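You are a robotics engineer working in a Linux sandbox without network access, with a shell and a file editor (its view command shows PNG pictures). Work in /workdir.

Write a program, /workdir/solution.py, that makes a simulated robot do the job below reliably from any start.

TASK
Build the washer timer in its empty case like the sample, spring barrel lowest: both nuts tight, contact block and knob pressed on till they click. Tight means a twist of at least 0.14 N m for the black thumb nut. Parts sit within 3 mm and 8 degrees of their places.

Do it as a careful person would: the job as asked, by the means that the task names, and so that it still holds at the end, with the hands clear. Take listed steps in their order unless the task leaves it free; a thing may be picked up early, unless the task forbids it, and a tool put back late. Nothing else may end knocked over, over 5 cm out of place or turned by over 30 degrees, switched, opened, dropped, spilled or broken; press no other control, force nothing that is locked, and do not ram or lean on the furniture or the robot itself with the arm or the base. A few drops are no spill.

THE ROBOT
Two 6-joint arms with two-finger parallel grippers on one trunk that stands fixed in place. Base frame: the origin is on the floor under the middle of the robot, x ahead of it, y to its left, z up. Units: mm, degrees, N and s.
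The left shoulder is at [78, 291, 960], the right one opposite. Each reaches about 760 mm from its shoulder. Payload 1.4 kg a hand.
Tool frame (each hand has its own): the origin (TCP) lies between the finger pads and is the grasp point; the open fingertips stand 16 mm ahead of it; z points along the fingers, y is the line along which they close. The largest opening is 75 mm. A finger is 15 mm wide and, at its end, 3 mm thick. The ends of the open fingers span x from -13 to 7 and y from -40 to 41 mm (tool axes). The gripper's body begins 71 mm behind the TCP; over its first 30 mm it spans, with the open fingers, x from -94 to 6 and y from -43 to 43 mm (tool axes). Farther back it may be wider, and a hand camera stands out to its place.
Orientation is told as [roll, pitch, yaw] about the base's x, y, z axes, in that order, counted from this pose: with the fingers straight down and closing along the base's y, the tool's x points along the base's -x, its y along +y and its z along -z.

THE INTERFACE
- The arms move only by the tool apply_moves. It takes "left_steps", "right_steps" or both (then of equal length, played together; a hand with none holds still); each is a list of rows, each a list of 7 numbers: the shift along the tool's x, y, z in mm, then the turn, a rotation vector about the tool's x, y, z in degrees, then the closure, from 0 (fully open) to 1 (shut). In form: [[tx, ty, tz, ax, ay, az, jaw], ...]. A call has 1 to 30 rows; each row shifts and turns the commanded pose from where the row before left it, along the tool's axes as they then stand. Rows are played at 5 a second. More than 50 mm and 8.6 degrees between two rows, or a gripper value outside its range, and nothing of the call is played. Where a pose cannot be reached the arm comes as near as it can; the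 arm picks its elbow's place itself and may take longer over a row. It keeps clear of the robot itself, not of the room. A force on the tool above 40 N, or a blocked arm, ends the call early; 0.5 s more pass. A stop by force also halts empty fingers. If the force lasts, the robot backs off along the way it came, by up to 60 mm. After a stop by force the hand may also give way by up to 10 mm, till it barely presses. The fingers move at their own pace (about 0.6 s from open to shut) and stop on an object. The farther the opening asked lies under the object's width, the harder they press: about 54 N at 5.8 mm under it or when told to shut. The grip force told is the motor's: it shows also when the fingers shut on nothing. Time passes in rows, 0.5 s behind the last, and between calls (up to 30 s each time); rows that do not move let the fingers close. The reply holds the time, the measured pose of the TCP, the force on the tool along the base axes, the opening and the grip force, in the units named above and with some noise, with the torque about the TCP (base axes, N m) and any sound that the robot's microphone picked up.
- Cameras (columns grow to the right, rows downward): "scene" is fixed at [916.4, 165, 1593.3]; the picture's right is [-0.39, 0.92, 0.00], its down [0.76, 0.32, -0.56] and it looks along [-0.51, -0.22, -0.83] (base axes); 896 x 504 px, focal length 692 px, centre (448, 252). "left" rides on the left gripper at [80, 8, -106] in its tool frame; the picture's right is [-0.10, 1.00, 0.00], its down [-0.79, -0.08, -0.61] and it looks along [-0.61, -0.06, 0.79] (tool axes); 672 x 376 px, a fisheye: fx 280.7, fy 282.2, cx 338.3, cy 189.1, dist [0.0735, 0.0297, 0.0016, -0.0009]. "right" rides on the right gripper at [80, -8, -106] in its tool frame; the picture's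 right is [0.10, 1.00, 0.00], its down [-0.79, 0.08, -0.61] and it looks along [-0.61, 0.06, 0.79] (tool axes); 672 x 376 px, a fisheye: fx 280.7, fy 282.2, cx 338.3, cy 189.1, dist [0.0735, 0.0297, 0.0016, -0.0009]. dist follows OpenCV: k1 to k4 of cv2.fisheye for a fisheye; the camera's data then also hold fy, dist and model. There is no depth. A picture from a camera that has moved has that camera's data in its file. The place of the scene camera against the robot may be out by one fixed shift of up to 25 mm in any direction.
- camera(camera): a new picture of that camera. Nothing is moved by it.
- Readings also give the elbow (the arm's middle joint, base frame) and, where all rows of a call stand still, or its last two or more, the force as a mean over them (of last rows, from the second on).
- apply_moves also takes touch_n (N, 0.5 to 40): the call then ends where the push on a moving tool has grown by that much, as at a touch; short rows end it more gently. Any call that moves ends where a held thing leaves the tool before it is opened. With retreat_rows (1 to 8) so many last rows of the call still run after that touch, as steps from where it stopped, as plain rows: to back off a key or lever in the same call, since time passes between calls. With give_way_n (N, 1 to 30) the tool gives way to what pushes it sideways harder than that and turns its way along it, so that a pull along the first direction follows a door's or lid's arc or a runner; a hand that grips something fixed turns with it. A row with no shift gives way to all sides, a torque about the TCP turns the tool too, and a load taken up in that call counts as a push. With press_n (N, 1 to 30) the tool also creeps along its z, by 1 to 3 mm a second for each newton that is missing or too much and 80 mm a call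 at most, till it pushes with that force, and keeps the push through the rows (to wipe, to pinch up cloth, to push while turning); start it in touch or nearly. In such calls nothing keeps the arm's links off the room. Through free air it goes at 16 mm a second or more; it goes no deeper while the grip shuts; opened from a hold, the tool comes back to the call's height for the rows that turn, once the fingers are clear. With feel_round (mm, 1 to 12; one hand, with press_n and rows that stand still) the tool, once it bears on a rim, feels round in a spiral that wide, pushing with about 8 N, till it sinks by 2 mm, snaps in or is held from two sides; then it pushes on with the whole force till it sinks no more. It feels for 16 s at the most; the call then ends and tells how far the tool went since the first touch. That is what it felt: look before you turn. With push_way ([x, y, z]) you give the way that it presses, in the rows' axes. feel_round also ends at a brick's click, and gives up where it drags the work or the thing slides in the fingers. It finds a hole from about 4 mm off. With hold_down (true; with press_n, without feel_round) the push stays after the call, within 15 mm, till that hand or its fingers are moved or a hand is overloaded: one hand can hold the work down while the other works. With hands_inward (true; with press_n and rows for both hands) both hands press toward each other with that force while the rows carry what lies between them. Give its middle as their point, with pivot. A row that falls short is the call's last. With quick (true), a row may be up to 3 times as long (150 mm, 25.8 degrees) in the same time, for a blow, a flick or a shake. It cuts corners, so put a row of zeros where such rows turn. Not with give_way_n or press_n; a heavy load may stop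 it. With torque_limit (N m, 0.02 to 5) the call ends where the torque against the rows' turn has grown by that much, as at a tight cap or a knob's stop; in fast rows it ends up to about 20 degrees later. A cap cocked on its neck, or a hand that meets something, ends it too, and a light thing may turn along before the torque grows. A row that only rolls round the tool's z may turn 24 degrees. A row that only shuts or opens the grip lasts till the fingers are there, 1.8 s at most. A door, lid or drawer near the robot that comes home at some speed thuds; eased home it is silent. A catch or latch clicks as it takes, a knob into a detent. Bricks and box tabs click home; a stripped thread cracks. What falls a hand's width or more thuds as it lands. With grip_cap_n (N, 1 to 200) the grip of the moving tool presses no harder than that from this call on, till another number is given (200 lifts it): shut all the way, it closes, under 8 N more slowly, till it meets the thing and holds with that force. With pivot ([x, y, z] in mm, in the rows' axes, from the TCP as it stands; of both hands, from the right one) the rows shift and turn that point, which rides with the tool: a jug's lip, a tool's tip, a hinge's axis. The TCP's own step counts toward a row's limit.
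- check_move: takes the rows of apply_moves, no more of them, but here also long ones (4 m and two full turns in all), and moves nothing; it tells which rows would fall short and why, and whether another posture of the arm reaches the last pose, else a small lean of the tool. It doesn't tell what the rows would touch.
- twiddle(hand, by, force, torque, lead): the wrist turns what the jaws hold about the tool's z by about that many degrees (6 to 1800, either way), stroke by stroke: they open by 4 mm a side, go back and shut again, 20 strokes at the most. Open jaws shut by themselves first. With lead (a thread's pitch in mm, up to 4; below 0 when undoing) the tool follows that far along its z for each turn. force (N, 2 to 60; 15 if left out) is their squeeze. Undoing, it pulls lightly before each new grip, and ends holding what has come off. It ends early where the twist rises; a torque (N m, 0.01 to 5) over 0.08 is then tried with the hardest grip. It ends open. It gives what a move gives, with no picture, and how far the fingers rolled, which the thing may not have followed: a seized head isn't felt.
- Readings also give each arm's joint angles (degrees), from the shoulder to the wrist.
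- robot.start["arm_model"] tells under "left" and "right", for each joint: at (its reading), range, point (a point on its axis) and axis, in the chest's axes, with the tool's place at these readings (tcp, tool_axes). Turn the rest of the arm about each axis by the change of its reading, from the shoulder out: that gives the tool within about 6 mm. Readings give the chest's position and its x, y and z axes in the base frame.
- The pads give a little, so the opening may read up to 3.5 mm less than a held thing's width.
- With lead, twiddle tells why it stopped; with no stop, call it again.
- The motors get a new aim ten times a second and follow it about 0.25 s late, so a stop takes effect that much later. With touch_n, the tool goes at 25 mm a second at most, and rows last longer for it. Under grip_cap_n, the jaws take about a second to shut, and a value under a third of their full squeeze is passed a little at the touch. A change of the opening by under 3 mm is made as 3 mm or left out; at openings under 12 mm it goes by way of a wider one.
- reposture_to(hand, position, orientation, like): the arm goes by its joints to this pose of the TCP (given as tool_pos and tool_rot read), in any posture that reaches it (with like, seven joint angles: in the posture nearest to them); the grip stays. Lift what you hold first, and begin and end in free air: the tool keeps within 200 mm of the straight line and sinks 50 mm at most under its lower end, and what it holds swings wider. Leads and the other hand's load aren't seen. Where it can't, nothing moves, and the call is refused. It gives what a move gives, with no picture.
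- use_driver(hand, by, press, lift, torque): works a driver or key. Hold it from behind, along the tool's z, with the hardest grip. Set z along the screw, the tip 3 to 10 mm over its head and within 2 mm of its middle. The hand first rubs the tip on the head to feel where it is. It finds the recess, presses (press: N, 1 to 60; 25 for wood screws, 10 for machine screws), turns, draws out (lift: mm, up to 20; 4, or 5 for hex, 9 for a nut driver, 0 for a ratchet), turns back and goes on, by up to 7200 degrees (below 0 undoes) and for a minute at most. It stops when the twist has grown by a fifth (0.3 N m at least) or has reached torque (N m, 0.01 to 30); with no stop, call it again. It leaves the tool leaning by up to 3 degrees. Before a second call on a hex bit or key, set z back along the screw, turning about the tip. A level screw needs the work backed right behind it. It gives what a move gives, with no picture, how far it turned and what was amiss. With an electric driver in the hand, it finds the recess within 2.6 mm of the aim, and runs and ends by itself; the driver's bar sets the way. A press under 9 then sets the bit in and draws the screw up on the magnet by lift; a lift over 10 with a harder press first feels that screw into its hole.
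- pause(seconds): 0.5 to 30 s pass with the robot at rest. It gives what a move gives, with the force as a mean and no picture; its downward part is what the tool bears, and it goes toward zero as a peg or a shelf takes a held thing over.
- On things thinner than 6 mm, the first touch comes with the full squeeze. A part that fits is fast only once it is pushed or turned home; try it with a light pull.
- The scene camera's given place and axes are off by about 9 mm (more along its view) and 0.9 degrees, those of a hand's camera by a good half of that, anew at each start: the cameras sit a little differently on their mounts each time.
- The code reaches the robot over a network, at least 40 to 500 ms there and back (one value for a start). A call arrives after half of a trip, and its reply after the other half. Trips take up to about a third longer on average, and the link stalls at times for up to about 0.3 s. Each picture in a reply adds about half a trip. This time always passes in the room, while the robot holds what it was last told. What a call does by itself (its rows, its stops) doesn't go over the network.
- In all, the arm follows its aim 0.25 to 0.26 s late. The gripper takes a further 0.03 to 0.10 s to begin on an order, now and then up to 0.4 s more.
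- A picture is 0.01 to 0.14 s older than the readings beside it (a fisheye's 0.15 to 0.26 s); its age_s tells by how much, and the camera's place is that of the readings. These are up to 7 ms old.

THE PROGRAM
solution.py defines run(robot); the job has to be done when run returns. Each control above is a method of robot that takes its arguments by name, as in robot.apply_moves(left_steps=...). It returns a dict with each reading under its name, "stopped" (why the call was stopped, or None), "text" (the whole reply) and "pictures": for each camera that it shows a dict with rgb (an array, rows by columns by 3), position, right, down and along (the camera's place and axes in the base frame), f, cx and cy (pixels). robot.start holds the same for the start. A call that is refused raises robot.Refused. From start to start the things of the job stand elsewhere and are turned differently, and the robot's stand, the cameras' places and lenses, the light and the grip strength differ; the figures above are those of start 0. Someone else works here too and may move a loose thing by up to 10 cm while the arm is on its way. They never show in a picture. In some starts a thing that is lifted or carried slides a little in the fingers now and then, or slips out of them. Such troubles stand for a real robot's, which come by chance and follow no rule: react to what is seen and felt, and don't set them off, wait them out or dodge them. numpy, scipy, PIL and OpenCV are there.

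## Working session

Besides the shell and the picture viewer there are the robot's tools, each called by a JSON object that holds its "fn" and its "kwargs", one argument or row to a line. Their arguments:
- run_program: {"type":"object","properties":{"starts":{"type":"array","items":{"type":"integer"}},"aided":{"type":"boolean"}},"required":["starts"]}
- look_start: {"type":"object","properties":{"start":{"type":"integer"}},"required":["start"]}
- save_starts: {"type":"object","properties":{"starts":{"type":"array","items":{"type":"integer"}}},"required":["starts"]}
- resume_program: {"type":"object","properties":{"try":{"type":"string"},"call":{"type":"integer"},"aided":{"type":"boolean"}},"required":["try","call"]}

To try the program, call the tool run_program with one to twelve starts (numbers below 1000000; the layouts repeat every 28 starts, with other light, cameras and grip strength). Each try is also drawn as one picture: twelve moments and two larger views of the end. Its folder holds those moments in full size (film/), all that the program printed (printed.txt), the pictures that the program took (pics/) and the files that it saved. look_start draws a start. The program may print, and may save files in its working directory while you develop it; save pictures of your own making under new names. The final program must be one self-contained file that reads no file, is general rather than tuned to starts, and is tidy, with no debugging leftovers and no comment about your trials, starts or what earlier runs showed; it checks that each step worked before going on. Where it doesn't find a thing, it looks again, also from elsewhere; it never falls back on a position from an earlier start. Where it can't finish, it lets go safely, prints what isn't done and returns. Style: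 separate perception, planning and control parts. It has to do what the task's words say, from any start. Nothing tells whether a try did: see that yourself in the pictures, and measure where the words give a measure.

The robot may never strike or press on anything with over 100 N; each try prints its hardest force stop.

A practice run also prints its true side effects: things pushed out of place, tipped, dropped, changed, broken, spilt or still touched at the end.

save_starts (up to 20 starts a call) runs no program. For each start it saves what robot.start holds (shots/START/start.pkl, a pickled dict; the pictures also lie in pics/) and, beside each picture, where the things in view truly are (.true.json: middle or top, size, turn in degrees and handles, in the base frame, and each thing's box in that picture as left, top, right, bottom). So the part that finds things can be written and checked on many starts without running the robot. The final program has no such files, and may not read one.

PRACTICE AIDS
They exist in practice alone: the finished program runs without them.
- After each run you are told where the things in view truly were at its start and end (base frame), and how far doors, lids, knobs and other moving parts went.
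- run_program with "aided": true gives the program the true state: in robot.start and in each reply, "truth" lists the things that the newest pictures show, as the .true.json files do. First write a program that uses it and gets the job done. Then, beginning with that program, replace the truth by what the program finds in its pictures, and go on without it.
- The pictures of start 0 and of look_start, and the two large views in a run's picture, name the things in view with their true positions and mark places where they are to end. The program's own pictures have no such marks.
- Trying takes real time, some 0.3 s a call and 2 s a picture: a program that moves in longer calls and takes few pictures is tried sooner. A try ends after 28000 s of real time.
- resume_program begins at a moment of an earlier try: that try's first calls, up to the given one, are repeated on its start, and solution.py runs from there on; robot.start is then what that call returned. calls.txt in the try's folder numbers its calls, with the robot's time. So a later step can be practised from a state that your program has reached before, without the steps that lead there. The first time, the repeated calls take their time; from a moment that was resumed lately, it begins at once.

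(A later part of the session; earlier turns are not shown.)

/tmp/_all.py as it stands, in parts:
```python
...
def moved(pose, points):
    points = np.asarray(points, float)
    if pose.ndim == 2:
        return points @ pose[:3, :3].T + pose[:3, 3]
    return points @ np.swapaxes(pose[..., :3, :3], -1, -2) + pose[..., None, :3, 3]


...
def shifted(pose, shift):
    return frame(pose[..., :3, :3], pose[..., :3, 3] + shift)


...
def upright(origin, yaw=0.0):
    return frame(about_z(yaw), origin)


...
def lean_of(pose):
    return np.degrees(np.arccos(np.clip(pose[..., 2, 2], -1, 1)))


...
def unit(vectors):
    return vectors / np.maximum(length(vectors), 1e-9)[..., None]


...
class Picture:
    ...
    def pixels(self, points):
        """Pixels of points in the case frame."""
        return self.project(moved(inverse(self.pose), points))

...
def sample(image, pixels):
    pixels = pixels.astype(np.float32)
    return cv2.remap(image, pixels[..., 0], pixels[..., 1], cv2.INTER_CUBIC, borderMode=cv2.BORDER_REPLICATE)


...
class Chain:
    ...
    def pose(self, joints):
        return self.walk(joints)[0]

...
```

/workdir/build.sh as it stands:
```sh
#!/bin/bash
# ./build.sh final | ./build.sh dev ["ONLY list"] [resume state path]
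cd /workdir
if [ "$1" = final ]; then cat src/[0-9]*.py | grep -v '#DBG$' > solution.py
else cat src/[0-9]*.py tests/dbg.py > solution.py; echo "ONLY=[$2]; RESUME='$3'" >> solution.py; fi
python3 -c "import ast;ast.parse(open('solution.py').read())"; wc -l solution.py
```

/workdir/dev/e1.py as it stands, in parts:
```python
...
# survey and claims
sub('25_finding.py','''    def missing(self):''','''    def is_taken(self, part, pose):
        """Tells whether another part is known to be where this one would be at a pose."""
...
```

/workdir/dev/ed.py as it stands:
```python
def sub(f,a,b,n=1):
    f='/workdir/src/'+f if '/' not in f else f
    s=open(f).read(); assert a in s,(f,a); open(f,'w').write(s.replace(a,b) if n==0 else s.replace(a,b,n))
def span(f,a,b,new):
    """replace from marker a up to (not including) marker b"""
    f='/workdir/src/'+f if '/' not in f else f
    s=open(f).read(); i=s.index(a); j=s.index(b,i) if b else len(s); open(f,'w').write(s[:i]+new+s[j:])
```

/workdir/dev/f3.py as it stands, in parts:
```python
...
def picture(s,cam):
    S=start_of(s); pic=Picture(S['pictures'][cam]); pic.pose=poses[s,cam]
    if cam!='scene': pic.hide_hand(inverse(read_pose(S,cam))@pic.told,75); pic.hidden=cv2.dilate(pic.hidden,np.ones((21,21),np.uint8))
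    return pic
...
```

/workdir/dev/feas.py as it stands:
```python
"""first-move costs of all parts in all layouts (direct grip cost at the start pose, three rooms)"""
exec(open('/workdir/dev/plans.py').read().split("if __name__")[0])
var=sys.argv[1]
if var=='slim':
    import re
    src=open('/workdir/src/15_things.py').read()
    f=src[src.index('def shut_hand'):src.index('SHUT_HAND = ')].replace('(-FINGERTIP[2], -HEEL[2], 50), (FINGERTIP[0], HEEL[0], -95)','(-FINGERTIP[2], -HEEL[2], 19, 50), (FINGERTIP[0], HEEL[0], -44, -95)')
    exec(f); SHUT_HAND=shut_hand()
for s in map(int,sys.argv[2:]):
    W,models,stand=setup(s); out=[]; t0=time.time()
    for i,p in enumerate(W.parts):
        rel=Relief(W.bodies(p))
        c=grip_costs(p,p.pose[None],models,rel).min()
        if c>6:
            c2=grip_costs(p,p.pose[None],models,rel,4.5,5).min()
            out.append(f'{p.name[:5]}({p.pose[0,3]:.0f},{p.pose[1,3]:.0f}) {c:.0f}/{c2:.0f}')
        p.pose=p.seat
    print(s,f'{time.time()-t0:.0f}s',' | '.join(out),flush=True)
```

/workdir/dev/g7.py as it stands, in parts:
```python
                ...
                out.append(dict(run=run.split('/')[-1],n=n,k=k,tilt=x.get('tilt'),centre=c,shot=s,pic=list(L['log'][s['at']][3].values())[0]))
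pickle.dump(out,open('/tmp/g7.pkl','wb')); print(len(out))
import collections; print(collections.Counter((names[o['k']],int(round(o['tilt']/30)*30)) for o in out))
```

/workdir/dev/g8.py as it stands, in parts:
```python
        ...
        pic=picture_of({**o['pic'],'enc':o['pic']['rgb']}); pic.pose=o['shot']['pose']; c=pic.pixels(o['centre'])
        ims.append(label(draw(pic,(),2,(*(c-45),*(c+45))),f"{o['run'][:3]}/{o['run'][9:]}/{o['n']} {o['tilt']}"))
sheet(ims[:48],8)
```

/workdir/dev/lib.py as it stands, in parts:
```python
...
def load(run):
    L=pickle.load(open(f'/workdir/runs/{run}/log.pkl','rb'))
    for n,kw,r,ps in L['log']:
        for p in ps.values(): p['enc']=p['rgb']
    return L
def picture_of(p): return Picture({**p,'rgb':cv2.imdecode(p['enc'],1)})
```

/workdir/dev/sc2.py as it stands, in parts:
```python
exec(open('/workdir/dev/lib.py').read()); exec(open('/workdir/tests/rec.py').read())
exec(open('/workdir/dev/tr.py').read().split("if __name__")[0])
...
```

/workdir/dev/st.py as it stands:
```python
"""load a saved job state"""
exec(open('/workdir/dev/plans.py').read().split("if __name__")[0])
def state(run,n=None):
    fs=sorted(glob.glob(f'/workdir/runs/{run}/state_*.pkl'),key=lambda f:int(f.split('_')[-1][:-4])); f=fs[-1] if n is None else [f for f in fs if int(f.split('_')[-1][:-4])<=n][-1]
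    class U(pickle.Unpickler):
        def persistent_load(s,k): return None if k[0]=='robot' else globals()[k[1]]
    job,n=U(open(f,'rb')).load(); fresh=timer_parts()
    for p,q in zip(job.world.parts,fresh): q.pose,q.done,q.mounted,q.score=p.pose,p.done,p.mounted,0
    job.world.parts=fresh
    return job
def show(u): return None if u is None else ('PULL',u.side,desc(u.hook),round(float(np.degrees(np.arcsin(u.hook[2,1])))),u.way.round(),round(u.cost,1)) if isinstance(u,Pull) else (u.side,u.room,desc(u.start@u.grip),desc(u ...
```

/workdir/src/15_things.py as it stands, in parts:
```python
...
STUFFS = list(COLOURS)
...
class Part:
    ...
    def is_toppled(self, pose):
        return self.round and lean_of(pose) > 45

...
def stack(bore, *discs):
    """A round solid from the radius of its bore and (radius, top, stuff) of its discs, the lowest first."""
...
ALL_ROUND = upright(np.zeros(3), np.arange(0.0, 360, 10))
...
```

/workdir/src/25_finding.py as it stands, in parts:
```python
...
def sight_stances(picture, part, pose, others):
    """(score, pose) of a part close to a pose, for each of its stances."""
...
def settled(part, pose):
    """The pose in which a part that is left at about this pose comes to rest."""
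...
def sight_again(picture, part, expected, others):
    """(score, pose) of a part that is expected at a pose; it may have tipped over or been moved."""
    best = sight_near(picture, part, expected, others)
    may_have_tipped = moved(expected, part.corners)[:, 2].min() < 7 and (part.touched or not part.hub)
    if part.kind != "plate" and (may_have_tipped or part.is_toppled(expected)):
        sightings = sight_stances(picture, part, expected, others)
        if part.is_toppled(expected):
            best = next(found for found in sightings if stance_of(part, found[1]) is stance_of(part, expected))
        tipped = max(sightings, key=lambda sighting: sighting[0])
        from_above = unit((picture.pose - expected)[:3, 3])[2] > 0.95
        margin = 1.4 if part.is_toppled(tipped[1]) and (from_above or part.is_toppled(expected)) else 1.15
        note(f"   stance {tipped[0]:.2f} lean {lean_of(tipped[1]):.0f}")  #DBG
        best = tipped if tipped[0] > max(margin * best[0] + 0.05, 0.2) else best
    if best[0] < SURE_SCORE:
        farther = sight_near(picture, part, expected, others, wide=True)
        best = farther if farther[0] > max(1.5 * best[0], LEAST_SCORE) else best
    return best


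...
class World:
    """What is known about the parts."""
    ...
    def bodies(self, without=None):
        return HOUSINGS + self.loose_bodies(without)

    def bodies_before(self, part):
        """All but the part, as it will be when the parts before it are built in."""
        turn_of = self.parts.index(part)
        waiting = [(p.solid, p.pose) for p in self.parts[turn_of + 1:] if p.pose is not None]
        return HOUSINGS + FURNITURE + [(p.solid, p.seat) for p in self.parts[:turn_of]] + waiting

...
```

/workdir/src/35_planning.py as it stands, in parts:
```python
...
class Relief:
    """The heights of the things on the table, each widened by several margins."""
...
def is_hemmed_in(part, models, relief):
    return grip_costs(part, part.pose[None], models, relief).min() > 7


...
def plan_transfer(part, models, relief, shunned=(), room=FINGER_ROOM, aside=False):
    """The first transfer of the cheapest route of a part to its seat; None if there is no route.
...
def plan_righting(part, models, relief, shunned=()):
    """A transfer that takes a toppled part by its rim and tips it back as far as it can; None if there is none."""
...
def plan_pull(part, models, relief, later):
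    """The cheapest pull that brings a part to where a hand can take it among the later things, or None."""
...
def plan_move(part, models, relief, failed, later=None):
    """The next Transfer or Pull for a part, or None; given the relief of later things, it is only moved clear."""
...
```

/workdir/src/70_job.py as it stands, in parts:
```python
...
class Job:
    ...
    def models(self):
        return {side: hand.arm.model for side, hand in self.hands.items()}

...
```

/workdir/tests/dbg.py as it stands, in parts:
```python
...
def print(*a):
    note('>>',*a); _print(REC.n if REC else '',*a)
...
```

```bash
cd /workdir/dev && cat > g9.py <<'E'
exec(open('/workdir/dev/lib.py').read())
def note(*a): pass
D=pickle.load(open('/tmp/g7.pkl','rb')); 
old=bore_match
def new(picture, solid, pose):
    bores = solid.cylinders[solid.stuff[len(solid.boxes):] == STUFFS.index("bore")]
    facing = unit((picture.pose - pose)[:3, 3]) @ pose[:3, 2]
    if not len(bores) or lean_of(pose) > 45 and abs(facing) < 0.55:
        return 0.9
    x, y, radius, _, top = bores.T[..., None]
    cos, sin = ALL_ROUND[:, :2, 0].T
    def brightness(off):
        points = np.stack([x + off * cos, y + off * sin, top * (facing > 0) + 0 * cos], -1)
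        return sample(picture.image, picture.pixels(moved(pose, points))).mean(-1)
    darkest = brightness(radius * (np.arange(len(cos)) % 5) / 4).min(1)
    face = np.median(brightness(radius + 2.3), 1)
    return 0.5 + 0.5 * np.clip(3 * (1 - darkest / np.maximum(face, 0.01)), 0, 1).mean()
W=World(); W.base=upright((-400,0,-740)); half=int(sys.argv[1]); rnd=np.random.default_rng(0)
for i,o in enumerate(D):
    if i%2!=half or o['k'] in (6,7,10) : continue
    if o['tilt']<3 and i%8>1: continue
    pic=picture_of({**o['pic'],'enc':o['pic']['rgb']}); pic.pose=o['shot']['pose']
    for p,q in zip(W.parts,o['shot']['parts']): p.pose=q
    p=W.parts[o['k']]; out=[]
    for f in (old,new):
        bore_match=f
        ss=sight_stances(pic,p,settled(p,p.pose),W.bodies(p)); out.append(' '.join(f'{s:.2f}' for s,_ in ss))
    print(f"{o['run'][:3]}/{o['run'][9:]}/{o['n']}",p.name[:6],o['tilt'],f"ray {unit(pic.pose[:3,3]-o['centre'])[2]:.2f} |",*[t+' |' for t in out],flush=True)
E
(timeout 400 python g9.py 0 > /tmp/g9a.txt &  timeout 400 python g9.py 1 > /tmp/g9b.txt; wait); cat /tmp/g9a.txt /tmp/g9b.txt | sort -k3n -k2 | awk '$3>=3 || NR%3==0' | cut -c1-120
```

```text
029/106/99 blue g 0 ray 0.71 | 0.71 0.13 0.03 0.53 | 0.71 0.11 0.03 0.40 |
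034/144/114 blue g 0 ray 0.72 | 0.66 0.12 0.10 0.35 | 0.66 0.09 0.10 0.37 |
034/153/125 blue g 0 ray 0.75 | 0.79 0.11 0.18 0.36 | 0.79 0.12 0.10 0.23 |
031/1/96 blue g 6 ray 0.49 | 0.34 0.03 0.06 0.10 | 0.34 0.03 0.07 0.10 |
030/1/114 blue g 6 ray 0.50 | 0.32 0.03 0.05 0.16 | 0.32 0.03 0.06 0.16 |
033/126/103 blue g 6 ray 0.82 | 0.68 0.17 0.13 0.45 | 0.68 0.17 0.15 0.40 |
029/98/99 blue g 6 ray 0.84 | 0.66 0.14 0.22 0.49 | 0.66 0.14 0.24 0.41 |
033/113/98 blue g 6 ray 0.85 | 0.57 0.09 0.15 0.55 | 0.57 0.09 0.16 0.30 |
039/182/107 blue g 6 ray 0.86 | 0.67 0.13 0.23 0.54 | 0.67 0.13 0.16 0.30 |
033/131/120 brass  0 ray 0.73 | 0.78 0.10 0.52 | 0.78 0.11 0.58 |
039/188/37 spring 0 ray 0.71 | 0.41 0.13 0.25 | 0.41 0.13 0.28 |
033/113/161 switch 0 ray 0.73 | 0.59 0.33 | 0.59 0.21 |
032/17/145 thumb  0 ray 0.50 | 0.45 0.07 0.20 | 0.45 0.08 0.20 |
029/97/268 thumb  0 ray 0.70 | 0.63 0.30 0.39 | 0.63 0.21 0.43 |
032/8/165 thumb  0 ray 0.88 | 0.40 0.18 0.29 | 0.40 0.18 0.32 |
033/138/582 thumb  0 ray 1.00 | 0.43 0.17 0.52 | 0.43 0.17 0.57 |
033/138/78 white  0 ray 0.81 | 0.69 0.23 0.00 0.38 | 0.69 0.26 0.00 0.35 |
033/131/76 yellow 0 ray 0.67 | 0.66 0.09 0.06 0.22 | 0.66 0.10 0.07 0.16 |
034/150/78 yellow 0 ray 0.76 | 0.76 0.21 0.10 0.55 | 0.76 0.24 0.07 0.48 |
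034/152/127 brass  4 ray 0.64 | 0.30 0.00 0.24 | 0.30 0.00 0.26 |
029/96/126 brass  4 ray 0.67 | 0.34 0.02 0.23 | 0.34 0.02 0.25 |
034/152/167 brass  4 ray 0.68 | 0.36 0.01 0.28 | 0.36 0.02 0.31 |
034/152/171 brass  4 ray 0.68 | 0.44 0.05 0.25 | 0.44 0.05 0.28 |
029/102/121 brass  6 ray 0.83 | 0.51 0.11 0.48 | 0.51 0.12 0.53 |
039/186/177 brass  6 ray 0.85 | 0.39 0.08 0.46 | 0.39 0.08 0.51 |
039/186/180 brass  6 ray 0.95 | 0.53 0.04 0.62 | 0.53 0.04 0.69 |
039/186/184 brass  6 ray 0.95 | 0.56 0.05 0.65 | 0.56 0.05 0.72 |
034/147/60 white  7 ray 0.98 | 0.66 0.11 0.39 0.58 | 0.66 0.11 0.43 0.65 |
034/153/92 yellow 8 ray 0.82 | 0.44 0.18 0.13 0.31 | 0.44 0.18 0.13 0.29 |
029/97/81 yellow 8 ray 0.86 | 0.45 0.20 0.18 0.31 | 0.45 0.20 0.20 0.33 |
031/4/69 white  10 ray 0.49 | 0.17 0.07 0.14 0.05 | 0.17 0.07 0.14 0.05 |
034/144/59 white  10 ray 0.84 | 0.60 0.19 0.27 0.43 | 0.60 0.19 0.30 0.24 |
034/152/564 thumb  17 ray 0.79 | 0.03 0.04 0.03 | 0.03 0.04 0.04 |
034/152/476 thumb  17 ray 0.81 | 0.12 0.13 0.11 | 0.12 0.12 0.13 |
034/152/562 thumb  17 ray 0.83 | 0.05 0.06 0.05 | 0.05 0.06 0.05 |
029/96/642 thumb  17 ray 0.83 | 0.16 0.12 0.12 | 0.16 0.12 0.13 |
029/96/560 thumb  17 ray 0.84 | 0.11 0.10 0.10 | 0.11 0.10 0.11 |
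034/152/560 thumb  17 ray 0.84 | 0.16 0.13 0.11 | 0.16 0.13 0.12 |
039/176/143 yellow 31 ray 0.19 | 0.00 0.00 0.03 0.01 | 0.00 0.00 0.03 0.01 |
039/176/141 yellow 31 ray 0.34 | 0.00 0.00 0.00 0.00 | 0.00 0.00 0.00 0.00 |
039/176/130 yellow 31 ray 0.81 | 0.15 0.25 0.38 0.21 | 0.15 0.25 0.21 0.24 |
039/176/137 yellow 31 ray 0.86 | 0.21 0.17 0.43 0.14 | 0.21 0.17 0.24 0.14 |
039/176/133 yellow 31 ray 0.87 | 0.20 0.21 0.46 0.16 | 0.20 0.21 0.26 0.16 |
039/176/104 yellow 36 ray 0.25 | 0.00 0.00 0.01 0.02 | 0.00 0.00 0.01 0.02 |
039/176/102 yellow 36 ray 0.40 | 0.00 0.02 0.03 0.02 | 0.00 0.03 0.03 0.02 |
039/176/91 yellow 36 ray 0.80 | 0.12 0.19 0.71 0.17 | 0.12 0.19 0.44 0.18 |
039/176/94 yellow 36 ray 0.87 | 0.21 0.14 0.59 0.18 | 0.21 0.14 0.33 0.19 |
039/176/98 yellow 36 ray 0.87 | 0.25 0.15 0.52 0.17 | 0.25 0.15 0.34 0.17 |
039/186/217 brass  90 ray 0.73 | 0.01 0.24 0.06 | 0.01 0.13 0.04 |
039/186/237 brass  90 ray 0.73 | 0.01 0.27 0.07 | 0.01 0.17 0.05 |
039/186/257 brass  90 ray 0.73 | 0.02 0.23 0.06 | 0.02 0.15 0.04 |
039/186/297 brass  90 ray 0.73 | 0.02 0.23 0.07 | 0.02 0.13 0.04 |
039/186/317 brass  90 ray 0.73 | 0.02 0.25 0.07 | 0.02 0.15 0.05 |
039/186/277 brass  90 ray 0.73 | 0.02 0.27 0.08 | 0.02 0.17 0.05 |
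039/186/260 brass  90 ray 0.74 | 0.03 0.21 0.13 | 0.03 0.14 0.10 |
039/186/320 brass  90 ray 0.74 | 0.05 0.24 0.07 | 0.05 0.13 0.05 |
039/186/240 brass  90 ray 0.74 | 0.06 0.24 0.19 | 0.06 0.13 0.12 |
039/186/300 brass  90 ray 0.74 | 0.06 0.31 0.19 | 0.06 0.30 0.15 |
039/186/280 brass  90 ray 0.74 | 0.07 0.30 0.14 | 0.07 0.21 0.09 |
039/186/220 brass  90 ray 0.74 | 0.09 0.31 0.14 | 0.09 0.17 0.10 |
039/186/207 brass  90 ray 0.88 | 0.01 0.29 0.02 | 0.01 0.29 0.01 |
039/186/290 brass  90 ray 0.88 | 0.01 0.33 0.05 | 0.01 0.33 0.04 |
039/186/270 brass  90 ray 0.88 | 0.01 0.36 0.02 | 0.01 0.36 0.02 |
032/8/270 brass  90 ray 0.88 | 0.01 0.37 0.04 | 0.01 0.37 0.02 |
039/186/210 brass  90 ray 0.88 | 0.02 0.32 0.05 | 0.02 0.32 0.04 |
039/186/310 brass  90 ray 0.88 | 0.02 0.32 0.05 | 0.02 0.32 0.04 |
039/186/250 brass  90 ray 0.88 | 0.02 0.33 0.05 | 0.02 0.33 0.04 |
039/186/230 brass  90 ray 0.88 | 0.02 0.35 0.05 | 0.02 0.35 0.03 |
032/8/252 brass  90 ray 0.88 | 0.04 0.27 0.04 | 0.04 0.27 0.03 |
039/186/287 brass  90 ray 0.89 | 0.00 0.31 0.01 | 0.00 0.31 0.01 |
039/186/307 brass  90 ray 0.89 | 0.01 0.29 0.01 | 0.01 0.29 0.01 |
039/186/247 brass  90 ray 0.89 | 0.01 0.33 0.01 | 0.01 0.33 0.01 |
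039/186/267 brass  90 ray 0.89 | 0.01 0.33 0.02 | 0.01 0.33 0.01 |
039/186/227 brass  90 ray 0.89 | 0.02 0.34 0.04 | 0.02 0.34 0.03 |
032/8/261 brass  90 ray 0.89 | 0.02 0.42 0.05 | 0.02 0.42 0.04 |
032/8/265 brass  90 ray 0.98 | 0.00 0.25 0.00 | 0.00 0.25 0.00 |
032/8/256 brass  90 ray 0.99 | 0.00 0.29 0.00 | 0.00 0.29 0.00 |
032/8/274 brass  90 ray 0.99 | 0.00 0.33 0.00 | 0.00 0.33 0.00 |
032/8/366 switch 90 ray 0.18 | 0.00 0.10 | 0.00 0.07 |
032/8/295 switch 90 ray 0.45 | 0.00 0.19 | 0.00 0.17 |
032/8/362 switch 90 ray 0.46 | 0.00 0.20 | 0.00 0.21 |
032/8/409 thumb  90 ray 0.25 | 0.00 0.00 0.00 | 0.00 0.00 0.00 |
032/8/407 thumb  90 ray 0.38 | 0.00 0.00 0.00 | 0.00 0.00 0.00 |
039/189/249 thumb  90 ray 0.44 | 0.00 0.00 0.00 | 0.00 0.00 0.00 |
032/8/403 thumb  90 ray 0.88 | 0.06 0.31 0.13 | 0.06 0.31 0.08 |
032/8/196 white  129 ray 1.00 | 0.22 0.09 0.36 0.17 | 0.22 0.09 0.40 0.19 |
032/17/216 white  131 ray 0.83 | 0.14 0.26 0.00 0.52 | 0.14 0.26 0.00 0.58 |
032/17/227 white  131 ray 0.84 | 0.13 0.23 0.00 0.63 | 0.13 0.23 0.00 0.70 |
032/17/221 white  131 ray 0.99 | 0.12 0.10 0.35 0.26 | 0.12 0.10 0.39 0.16 |
032/17/232 white  131 ray 0.99 | 0.16 0.08 0.37 0.28 | 0.16 0.08 0.41 0.22 |
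039/176/167 yellow 140 ray 0.16 | 0.00 0.02 0.00 0.00 | 0.00 0.02 0.00 0.00 |
039/176/165 yellow 140 ray 0.32 | 0.00 0.02 0.02 0.06 | 0.00 0.02 0.02 0.06 |
039/176/154 yellow 140 ray 0.77 | 0.03 0.06 0.35 0.03 | 0.03 0.07 0.35 0.03 |
039/176/157 yellow 140 ray 0.92 | 0.09 0.21 0.71 0.11 | 0.09 0.21 0.71 0.06 |
039/176/161 yellow 140 ray 0.92 | 0.14 0.22 0.69 0.07 | 0.14 0.22 0.69 0.04 |
032/8/234 brass  180 ray 0.50 | 0.11 0.02 0.63 | 0.11 0.02 0.63 |
039/193/193 brass  180 ray 0.77 | 0.28 0.22 0.82 | 0.28 0.25 0.92 |
039/193/187 brass  180 ray 0.78 | 0.27 0.21 0.72 | 0.27 0.24 0.80 |
039/193/181 brass  180 ray 0.78 | 0.30 0.22 0.76 | 0.30 0.24 0.85 |
039/193/169 brass  180 ray 0.79 | 0.26 0.23 0.77 | 0.26 0.26 0.86 |
039/193/171 brass  180 ray 0.79 | 0.27 0.23 0.72 | 0.27 0.26 0.80 |
039/193/179 brass  180 ray 0.79 | 0.27 0.25 0.72 | 0.27 0.28 0.80 |
039/193/189 brass  180 ray 0.79 | 0.28 0.22 0.71 | 0.28 0.25 0.79 |
039/193/177 brass  180 ray 0.79 | 0.28 0.23 0.72 | 0.28 0.25 0.80 |
039/193/173 brass  180 ray 0.79 | 0.28 0.23 0.74 | 0.28 0.26 0.82 |
039/193/185 brass  180 ray 0.79 | 0.28 0.24 0.69 | 0.28 0.26 0.76 |
039/193/175 brass  180 ray 0.79 | 0.28 0.24 0.70 | 0.28 0.26 0.78 |
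039/193/183 brass  180 ray 0.79 | 0.31 0.23 0.72 | 0.31 0.25 0.80 |
039/193/191 brass  180 ray 0.81 | 0.29 0.24 0.63 | 0.29 0.26 0.70 |
032/8/381 switch 180 ray 0.77 | 0.00 0.00 | 0.00 0.00 |
032/8/379 switch 180 ray 0.92 | 0.72 0.32 | 0.72 0.32 |
029/98/956 thumb  180 ray 0.54 | 0.13 0.08 0.22 | 0.13 0.08 0.22 |
033/133/497 thumb  180 ray 0.81 | 0.29 0.15 0.36 | 0.29 0.15 0.40 |
032/17/201 white  180 ray 1.00 | 0.63 0.10 0.37 0.88 | 0.63 0.10 0.41 0.97 |
```

```bash
cd /workdir/dev && cat > e3.py <<'E'
from ed import *
sub('25_finding.py','''        from_above = unit((picture.pose - expected)[:3, 3])[2] > 0.95
        margin = 1.4 if part.is_toppled(tipped[1]) and (from_above or part.is_toppled(expected)) else 1.15
''','''        alike = part.hub or part.is_toppled(expected) or unit((picture.pose - expected)[:3, 3])[2] > 0.95
        margin = 1.5 if alike and part.is_toppled(tipped[1]) else 1.15
''')
E
python e3.py; cat > t1.py <<'E'
exec(open('/workdir/dev/st.py').read())
job=state('039_start193'); W=job.world; p=W.parts[4]; models=job.models()
for x in (115,125):
    p.pose=settled(p,shifted(p.stances[-1],(x,29,-3))); t0=time.time()
    print(show(plan_righting(p,models,Relief(W.bodies(p)))),time.time()-t0)
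job=state('039_start189'); W=job.world; models=job.models()
for p in W.parts[7:]:
    print(p.name,p.mounted,None if p.pose is None else p.pose[:3,3].round())
E
python t1.py; grep -n "== \|checkpoint" ../runs/039_start189/notes.txt | sed -n 12,26p | cut -c1-150;  python feas.py cur 21 18 25; cd ..; ./build.sh dev; grep -n "touched\|q.pose\|p.pose" tests/dbg.py | head
```

```text
('left', 12.0, '45/-30', '-45/-30', array([-6.,  0.]), array([-85.75, 237.54]), np.float64(45.8)) 1.6121265888214111
('left', 12.0, '-15/-165', '55/-90', array([-3.,  0.]), array([-140.  ,  -75.39]), np.float64(56.0)) 0.6634821891784668
top plate True [ 0.  0. 53.]
thumb nut True [  0. -60.  57.]
thumb nut False [72.  8.  0.]
knob False [ 34. 344.  -3.]
138:126|278 == switch cam right 8 [-150.0 -49.0 0.0] -25/-50 [0.0 22.0 41.7] -25/-50 12.0
160:149|320 checkpoint contact block
161:149|320 == contact block right 16 [-103.6 278.4 6.0] -15/50 [-101.5 150.4 6.0] -15/-50 12.0
175:165|360 == contact block right 11 [-104.9 150.5 6.0] -35/40 [20.0 260.0 1.3] 43/20 12.0
189:180|398 == contact block right 4 [15.4 259.7 0.0] 5/20 [-35.0 22.0 15.0] 5/0 12.0
215:201|434 checkpoint top plate
224:215|460 == thumb nut right 12 [10.0 -93.0 0.0] 30/-100 [20.0 260.0 0.0] 30/30 12.0
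287:269|562 == top plate right 3 [-106.1 -193.7 10.0] 10/-90 [0.0 0.0 52.7] 10/-90 12.0
308:287|601 checkpoint thumb nut
309:287|601 == thumb nut right 4 [72.0 8.0 0.0] 10/-10 [0.0 -60.0 56.7] 10/-20 12.0
382:427|890 checkpoint thumb nut
383:427|890 == thumb nut right 3 [72.0 8.0 0.0] 10/0 [0.0 60.0 56.7] 10/-10 12.0
399:444|923 == thumb nut right 3 [3.0 -40.0 56.7] 10/80 [0.0 60.0 56.7] 10/-10 12.0
409:450|969 == thumb nut right 4 [-0.3 -60.0 56.7] 10/-20 [0.0 60.0 56.7] 10/-10 12.0
21 3s thumb(10,-94) inf/inf
18 3s 
25 2s 
2710 solution.py
46:    SHOTS[REC.n]=dict(pose=picture.pose,mount=self.arm.mount,opening=picture.opening,parts=[p.pose for p in self.world.parts],held=self.held if self.part else None,index=self.world.parts.index(self.part) if self.part else None,at=len(REC.log)-1,base=self.world.base)
56:            for p,q in zip(job.world.parts,fresh): q.pose,q.done,q.mounted,q.score=p.pose,p.done,p.mounted,0
```

```bash
cd /workdir/dev && cat plans.py | cut -c1-220; cat > t3.py <<'E'
exec(open('/workdir/dev/st.py').read())
job=state('039_start189',205); W=job.world; models=job.models()
for k in (8,9):
    p=W.parts[k]; print(p.pose[:3,3])
    later=Relief(W.bodies_before(p)); rel=Relief(W.bodies(p))
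    print(is_hemmed_in(p,models,later))
    for room in (12,4.5,-2): print(room,show(plan_transfer(p,models,rel,(),room,True)))
    print(show(plan_pull(p,models,rel,later)))
    print(show(plan_move(p,models,rel,[],later)))
E
python t3.py
```

```text
from lib import *
exec(open('/workdir/tests/rec.py').read()); np.set_printoptions(precision=2)
def things(s):
    t={}
    for c in ['scene','left','right']:
        for th in json.load(open(f'/workdir/shots/{s}/pics/000_{c}.true.json'))['things']: t[(th['name'],tuple(th['centre']))]=th
    return list(t.values())
def true_parts(truth,stand):
    parts=timer_parts(); nuts=0
    for p in parts:
        ts=[t for t in truth if p.name in t['name']]; k=0
        if p.name=='thumb nut': k=nuts; nuts+=1
        if k>=len(ts): continue
        t=ts[k]; c=np.array(t['centre']); p.tilt=t.get('tilt',0)
        if p.name=='contact block': p.pose=stand@upright([*c[:2],c[2]-6],t['yaw']-90)@LYING
        elif p.name=='top plate': p.pose=stand@upright([*c[:2],t['foot_top_z'][0]],t['yaw']+90)
        else: p.pose=stand@upright([*c[:2],t['foot_top_z'][0]],t['yaw'])
    return parts
def desc(T): return f'{np.degrees(np.arcsin(-T[2,0])):.0f}/{wrapped(np.degrees(np.arctan2(T[1,1],T[0,1]))-90):.0f}'
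def setup(s):
    S=start_of(s); truth=things(s); stand=true_stand(truth); W=World(); W.base=stand; W.parts=true_parts(truth,stand)
    return W,{h:ArmModel(Chain(S['arm_model'][h],np.array([0,0,960.])),stand) for h in ('left','right')},stand
if __name__=='__main__':
  for s in map(int,sys.argv[2:]):
    W,models,stand=setup(s); out=[]; t0=time.time()
    for i,p in enumerate(W.parts):
        o=p.name[:5]+f'({p.pose[0,3]:.0f},{p.pose[1,3]:.0f})'
        if str(i) in sys.argv[1].split(','):
          for n in range(5):
            rel=Relief(W.bodies(p)); tr=plan_transfer(p,models,rel)
            if tr is None: o+=' NONE'; break
            o+=f' {tr.side[0].upper()}{tr.cost:.0f}[{desc(tr.start@tr.grip)}>{desc(tr.end@tr.grip)}]'+(f'y{tr.grip[1,3]:.0f}' if 'plate' in p.name else 'e' if tr.width==30.3 else '')
            p.pose=tr.end if abs(lean_of(tr.end)-12)>1 else upright(tr.end[:3,3]*(1,1,0),yaw_of(tr.end))
            if tr.final: break
          if p.fastening=='thread': st=plan_strokes(p,models,Relief(W.bodies(p))); o+=f' ~{st.side[0]}{desc(st.grip)[:-2]}:{st.first-st.last:.0f}'
          out.append(o)
        p.pose=p.seat
    print(s,f'{time.time()-t0:.0f}s',' | '.join(out),flush=True)
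[ 10.01 -93.     0.  ]
True
12 None
4.5 None
-2 None
('PULL', 'right', '15/5', 0, array([-84.,  -7.,   0.]), np.float64(10.6))
('PULL', 'right', '15/5', 0, array([-84.,  -7.,   0.]), np.float64(10.6))
[72.01  8.    0.  ]
False
12 ('right', 12, '10/0', '10/20', array([-2.,  0.]), array([-10., 220.]), np.float64(6.0))
4.5 ('right', 4.5, '10/0', '10/25', array([-2.,  0.]), array([ 20., 260.]), np.float64(6.0))
-2 ('right', 4.5, '10/0', '10/25', array([-2.,  0.]), array([ 20., 260.]), np.float64(12.0))
('PULL', 'right', '15/-80', 0, array([ 0., 30.,  0.]), np.float64(15.6))
('right', 12.0, '10/0', '10/20', array([-2.,  0.]), array([-10., 220.]), np.float64(6.0))
```

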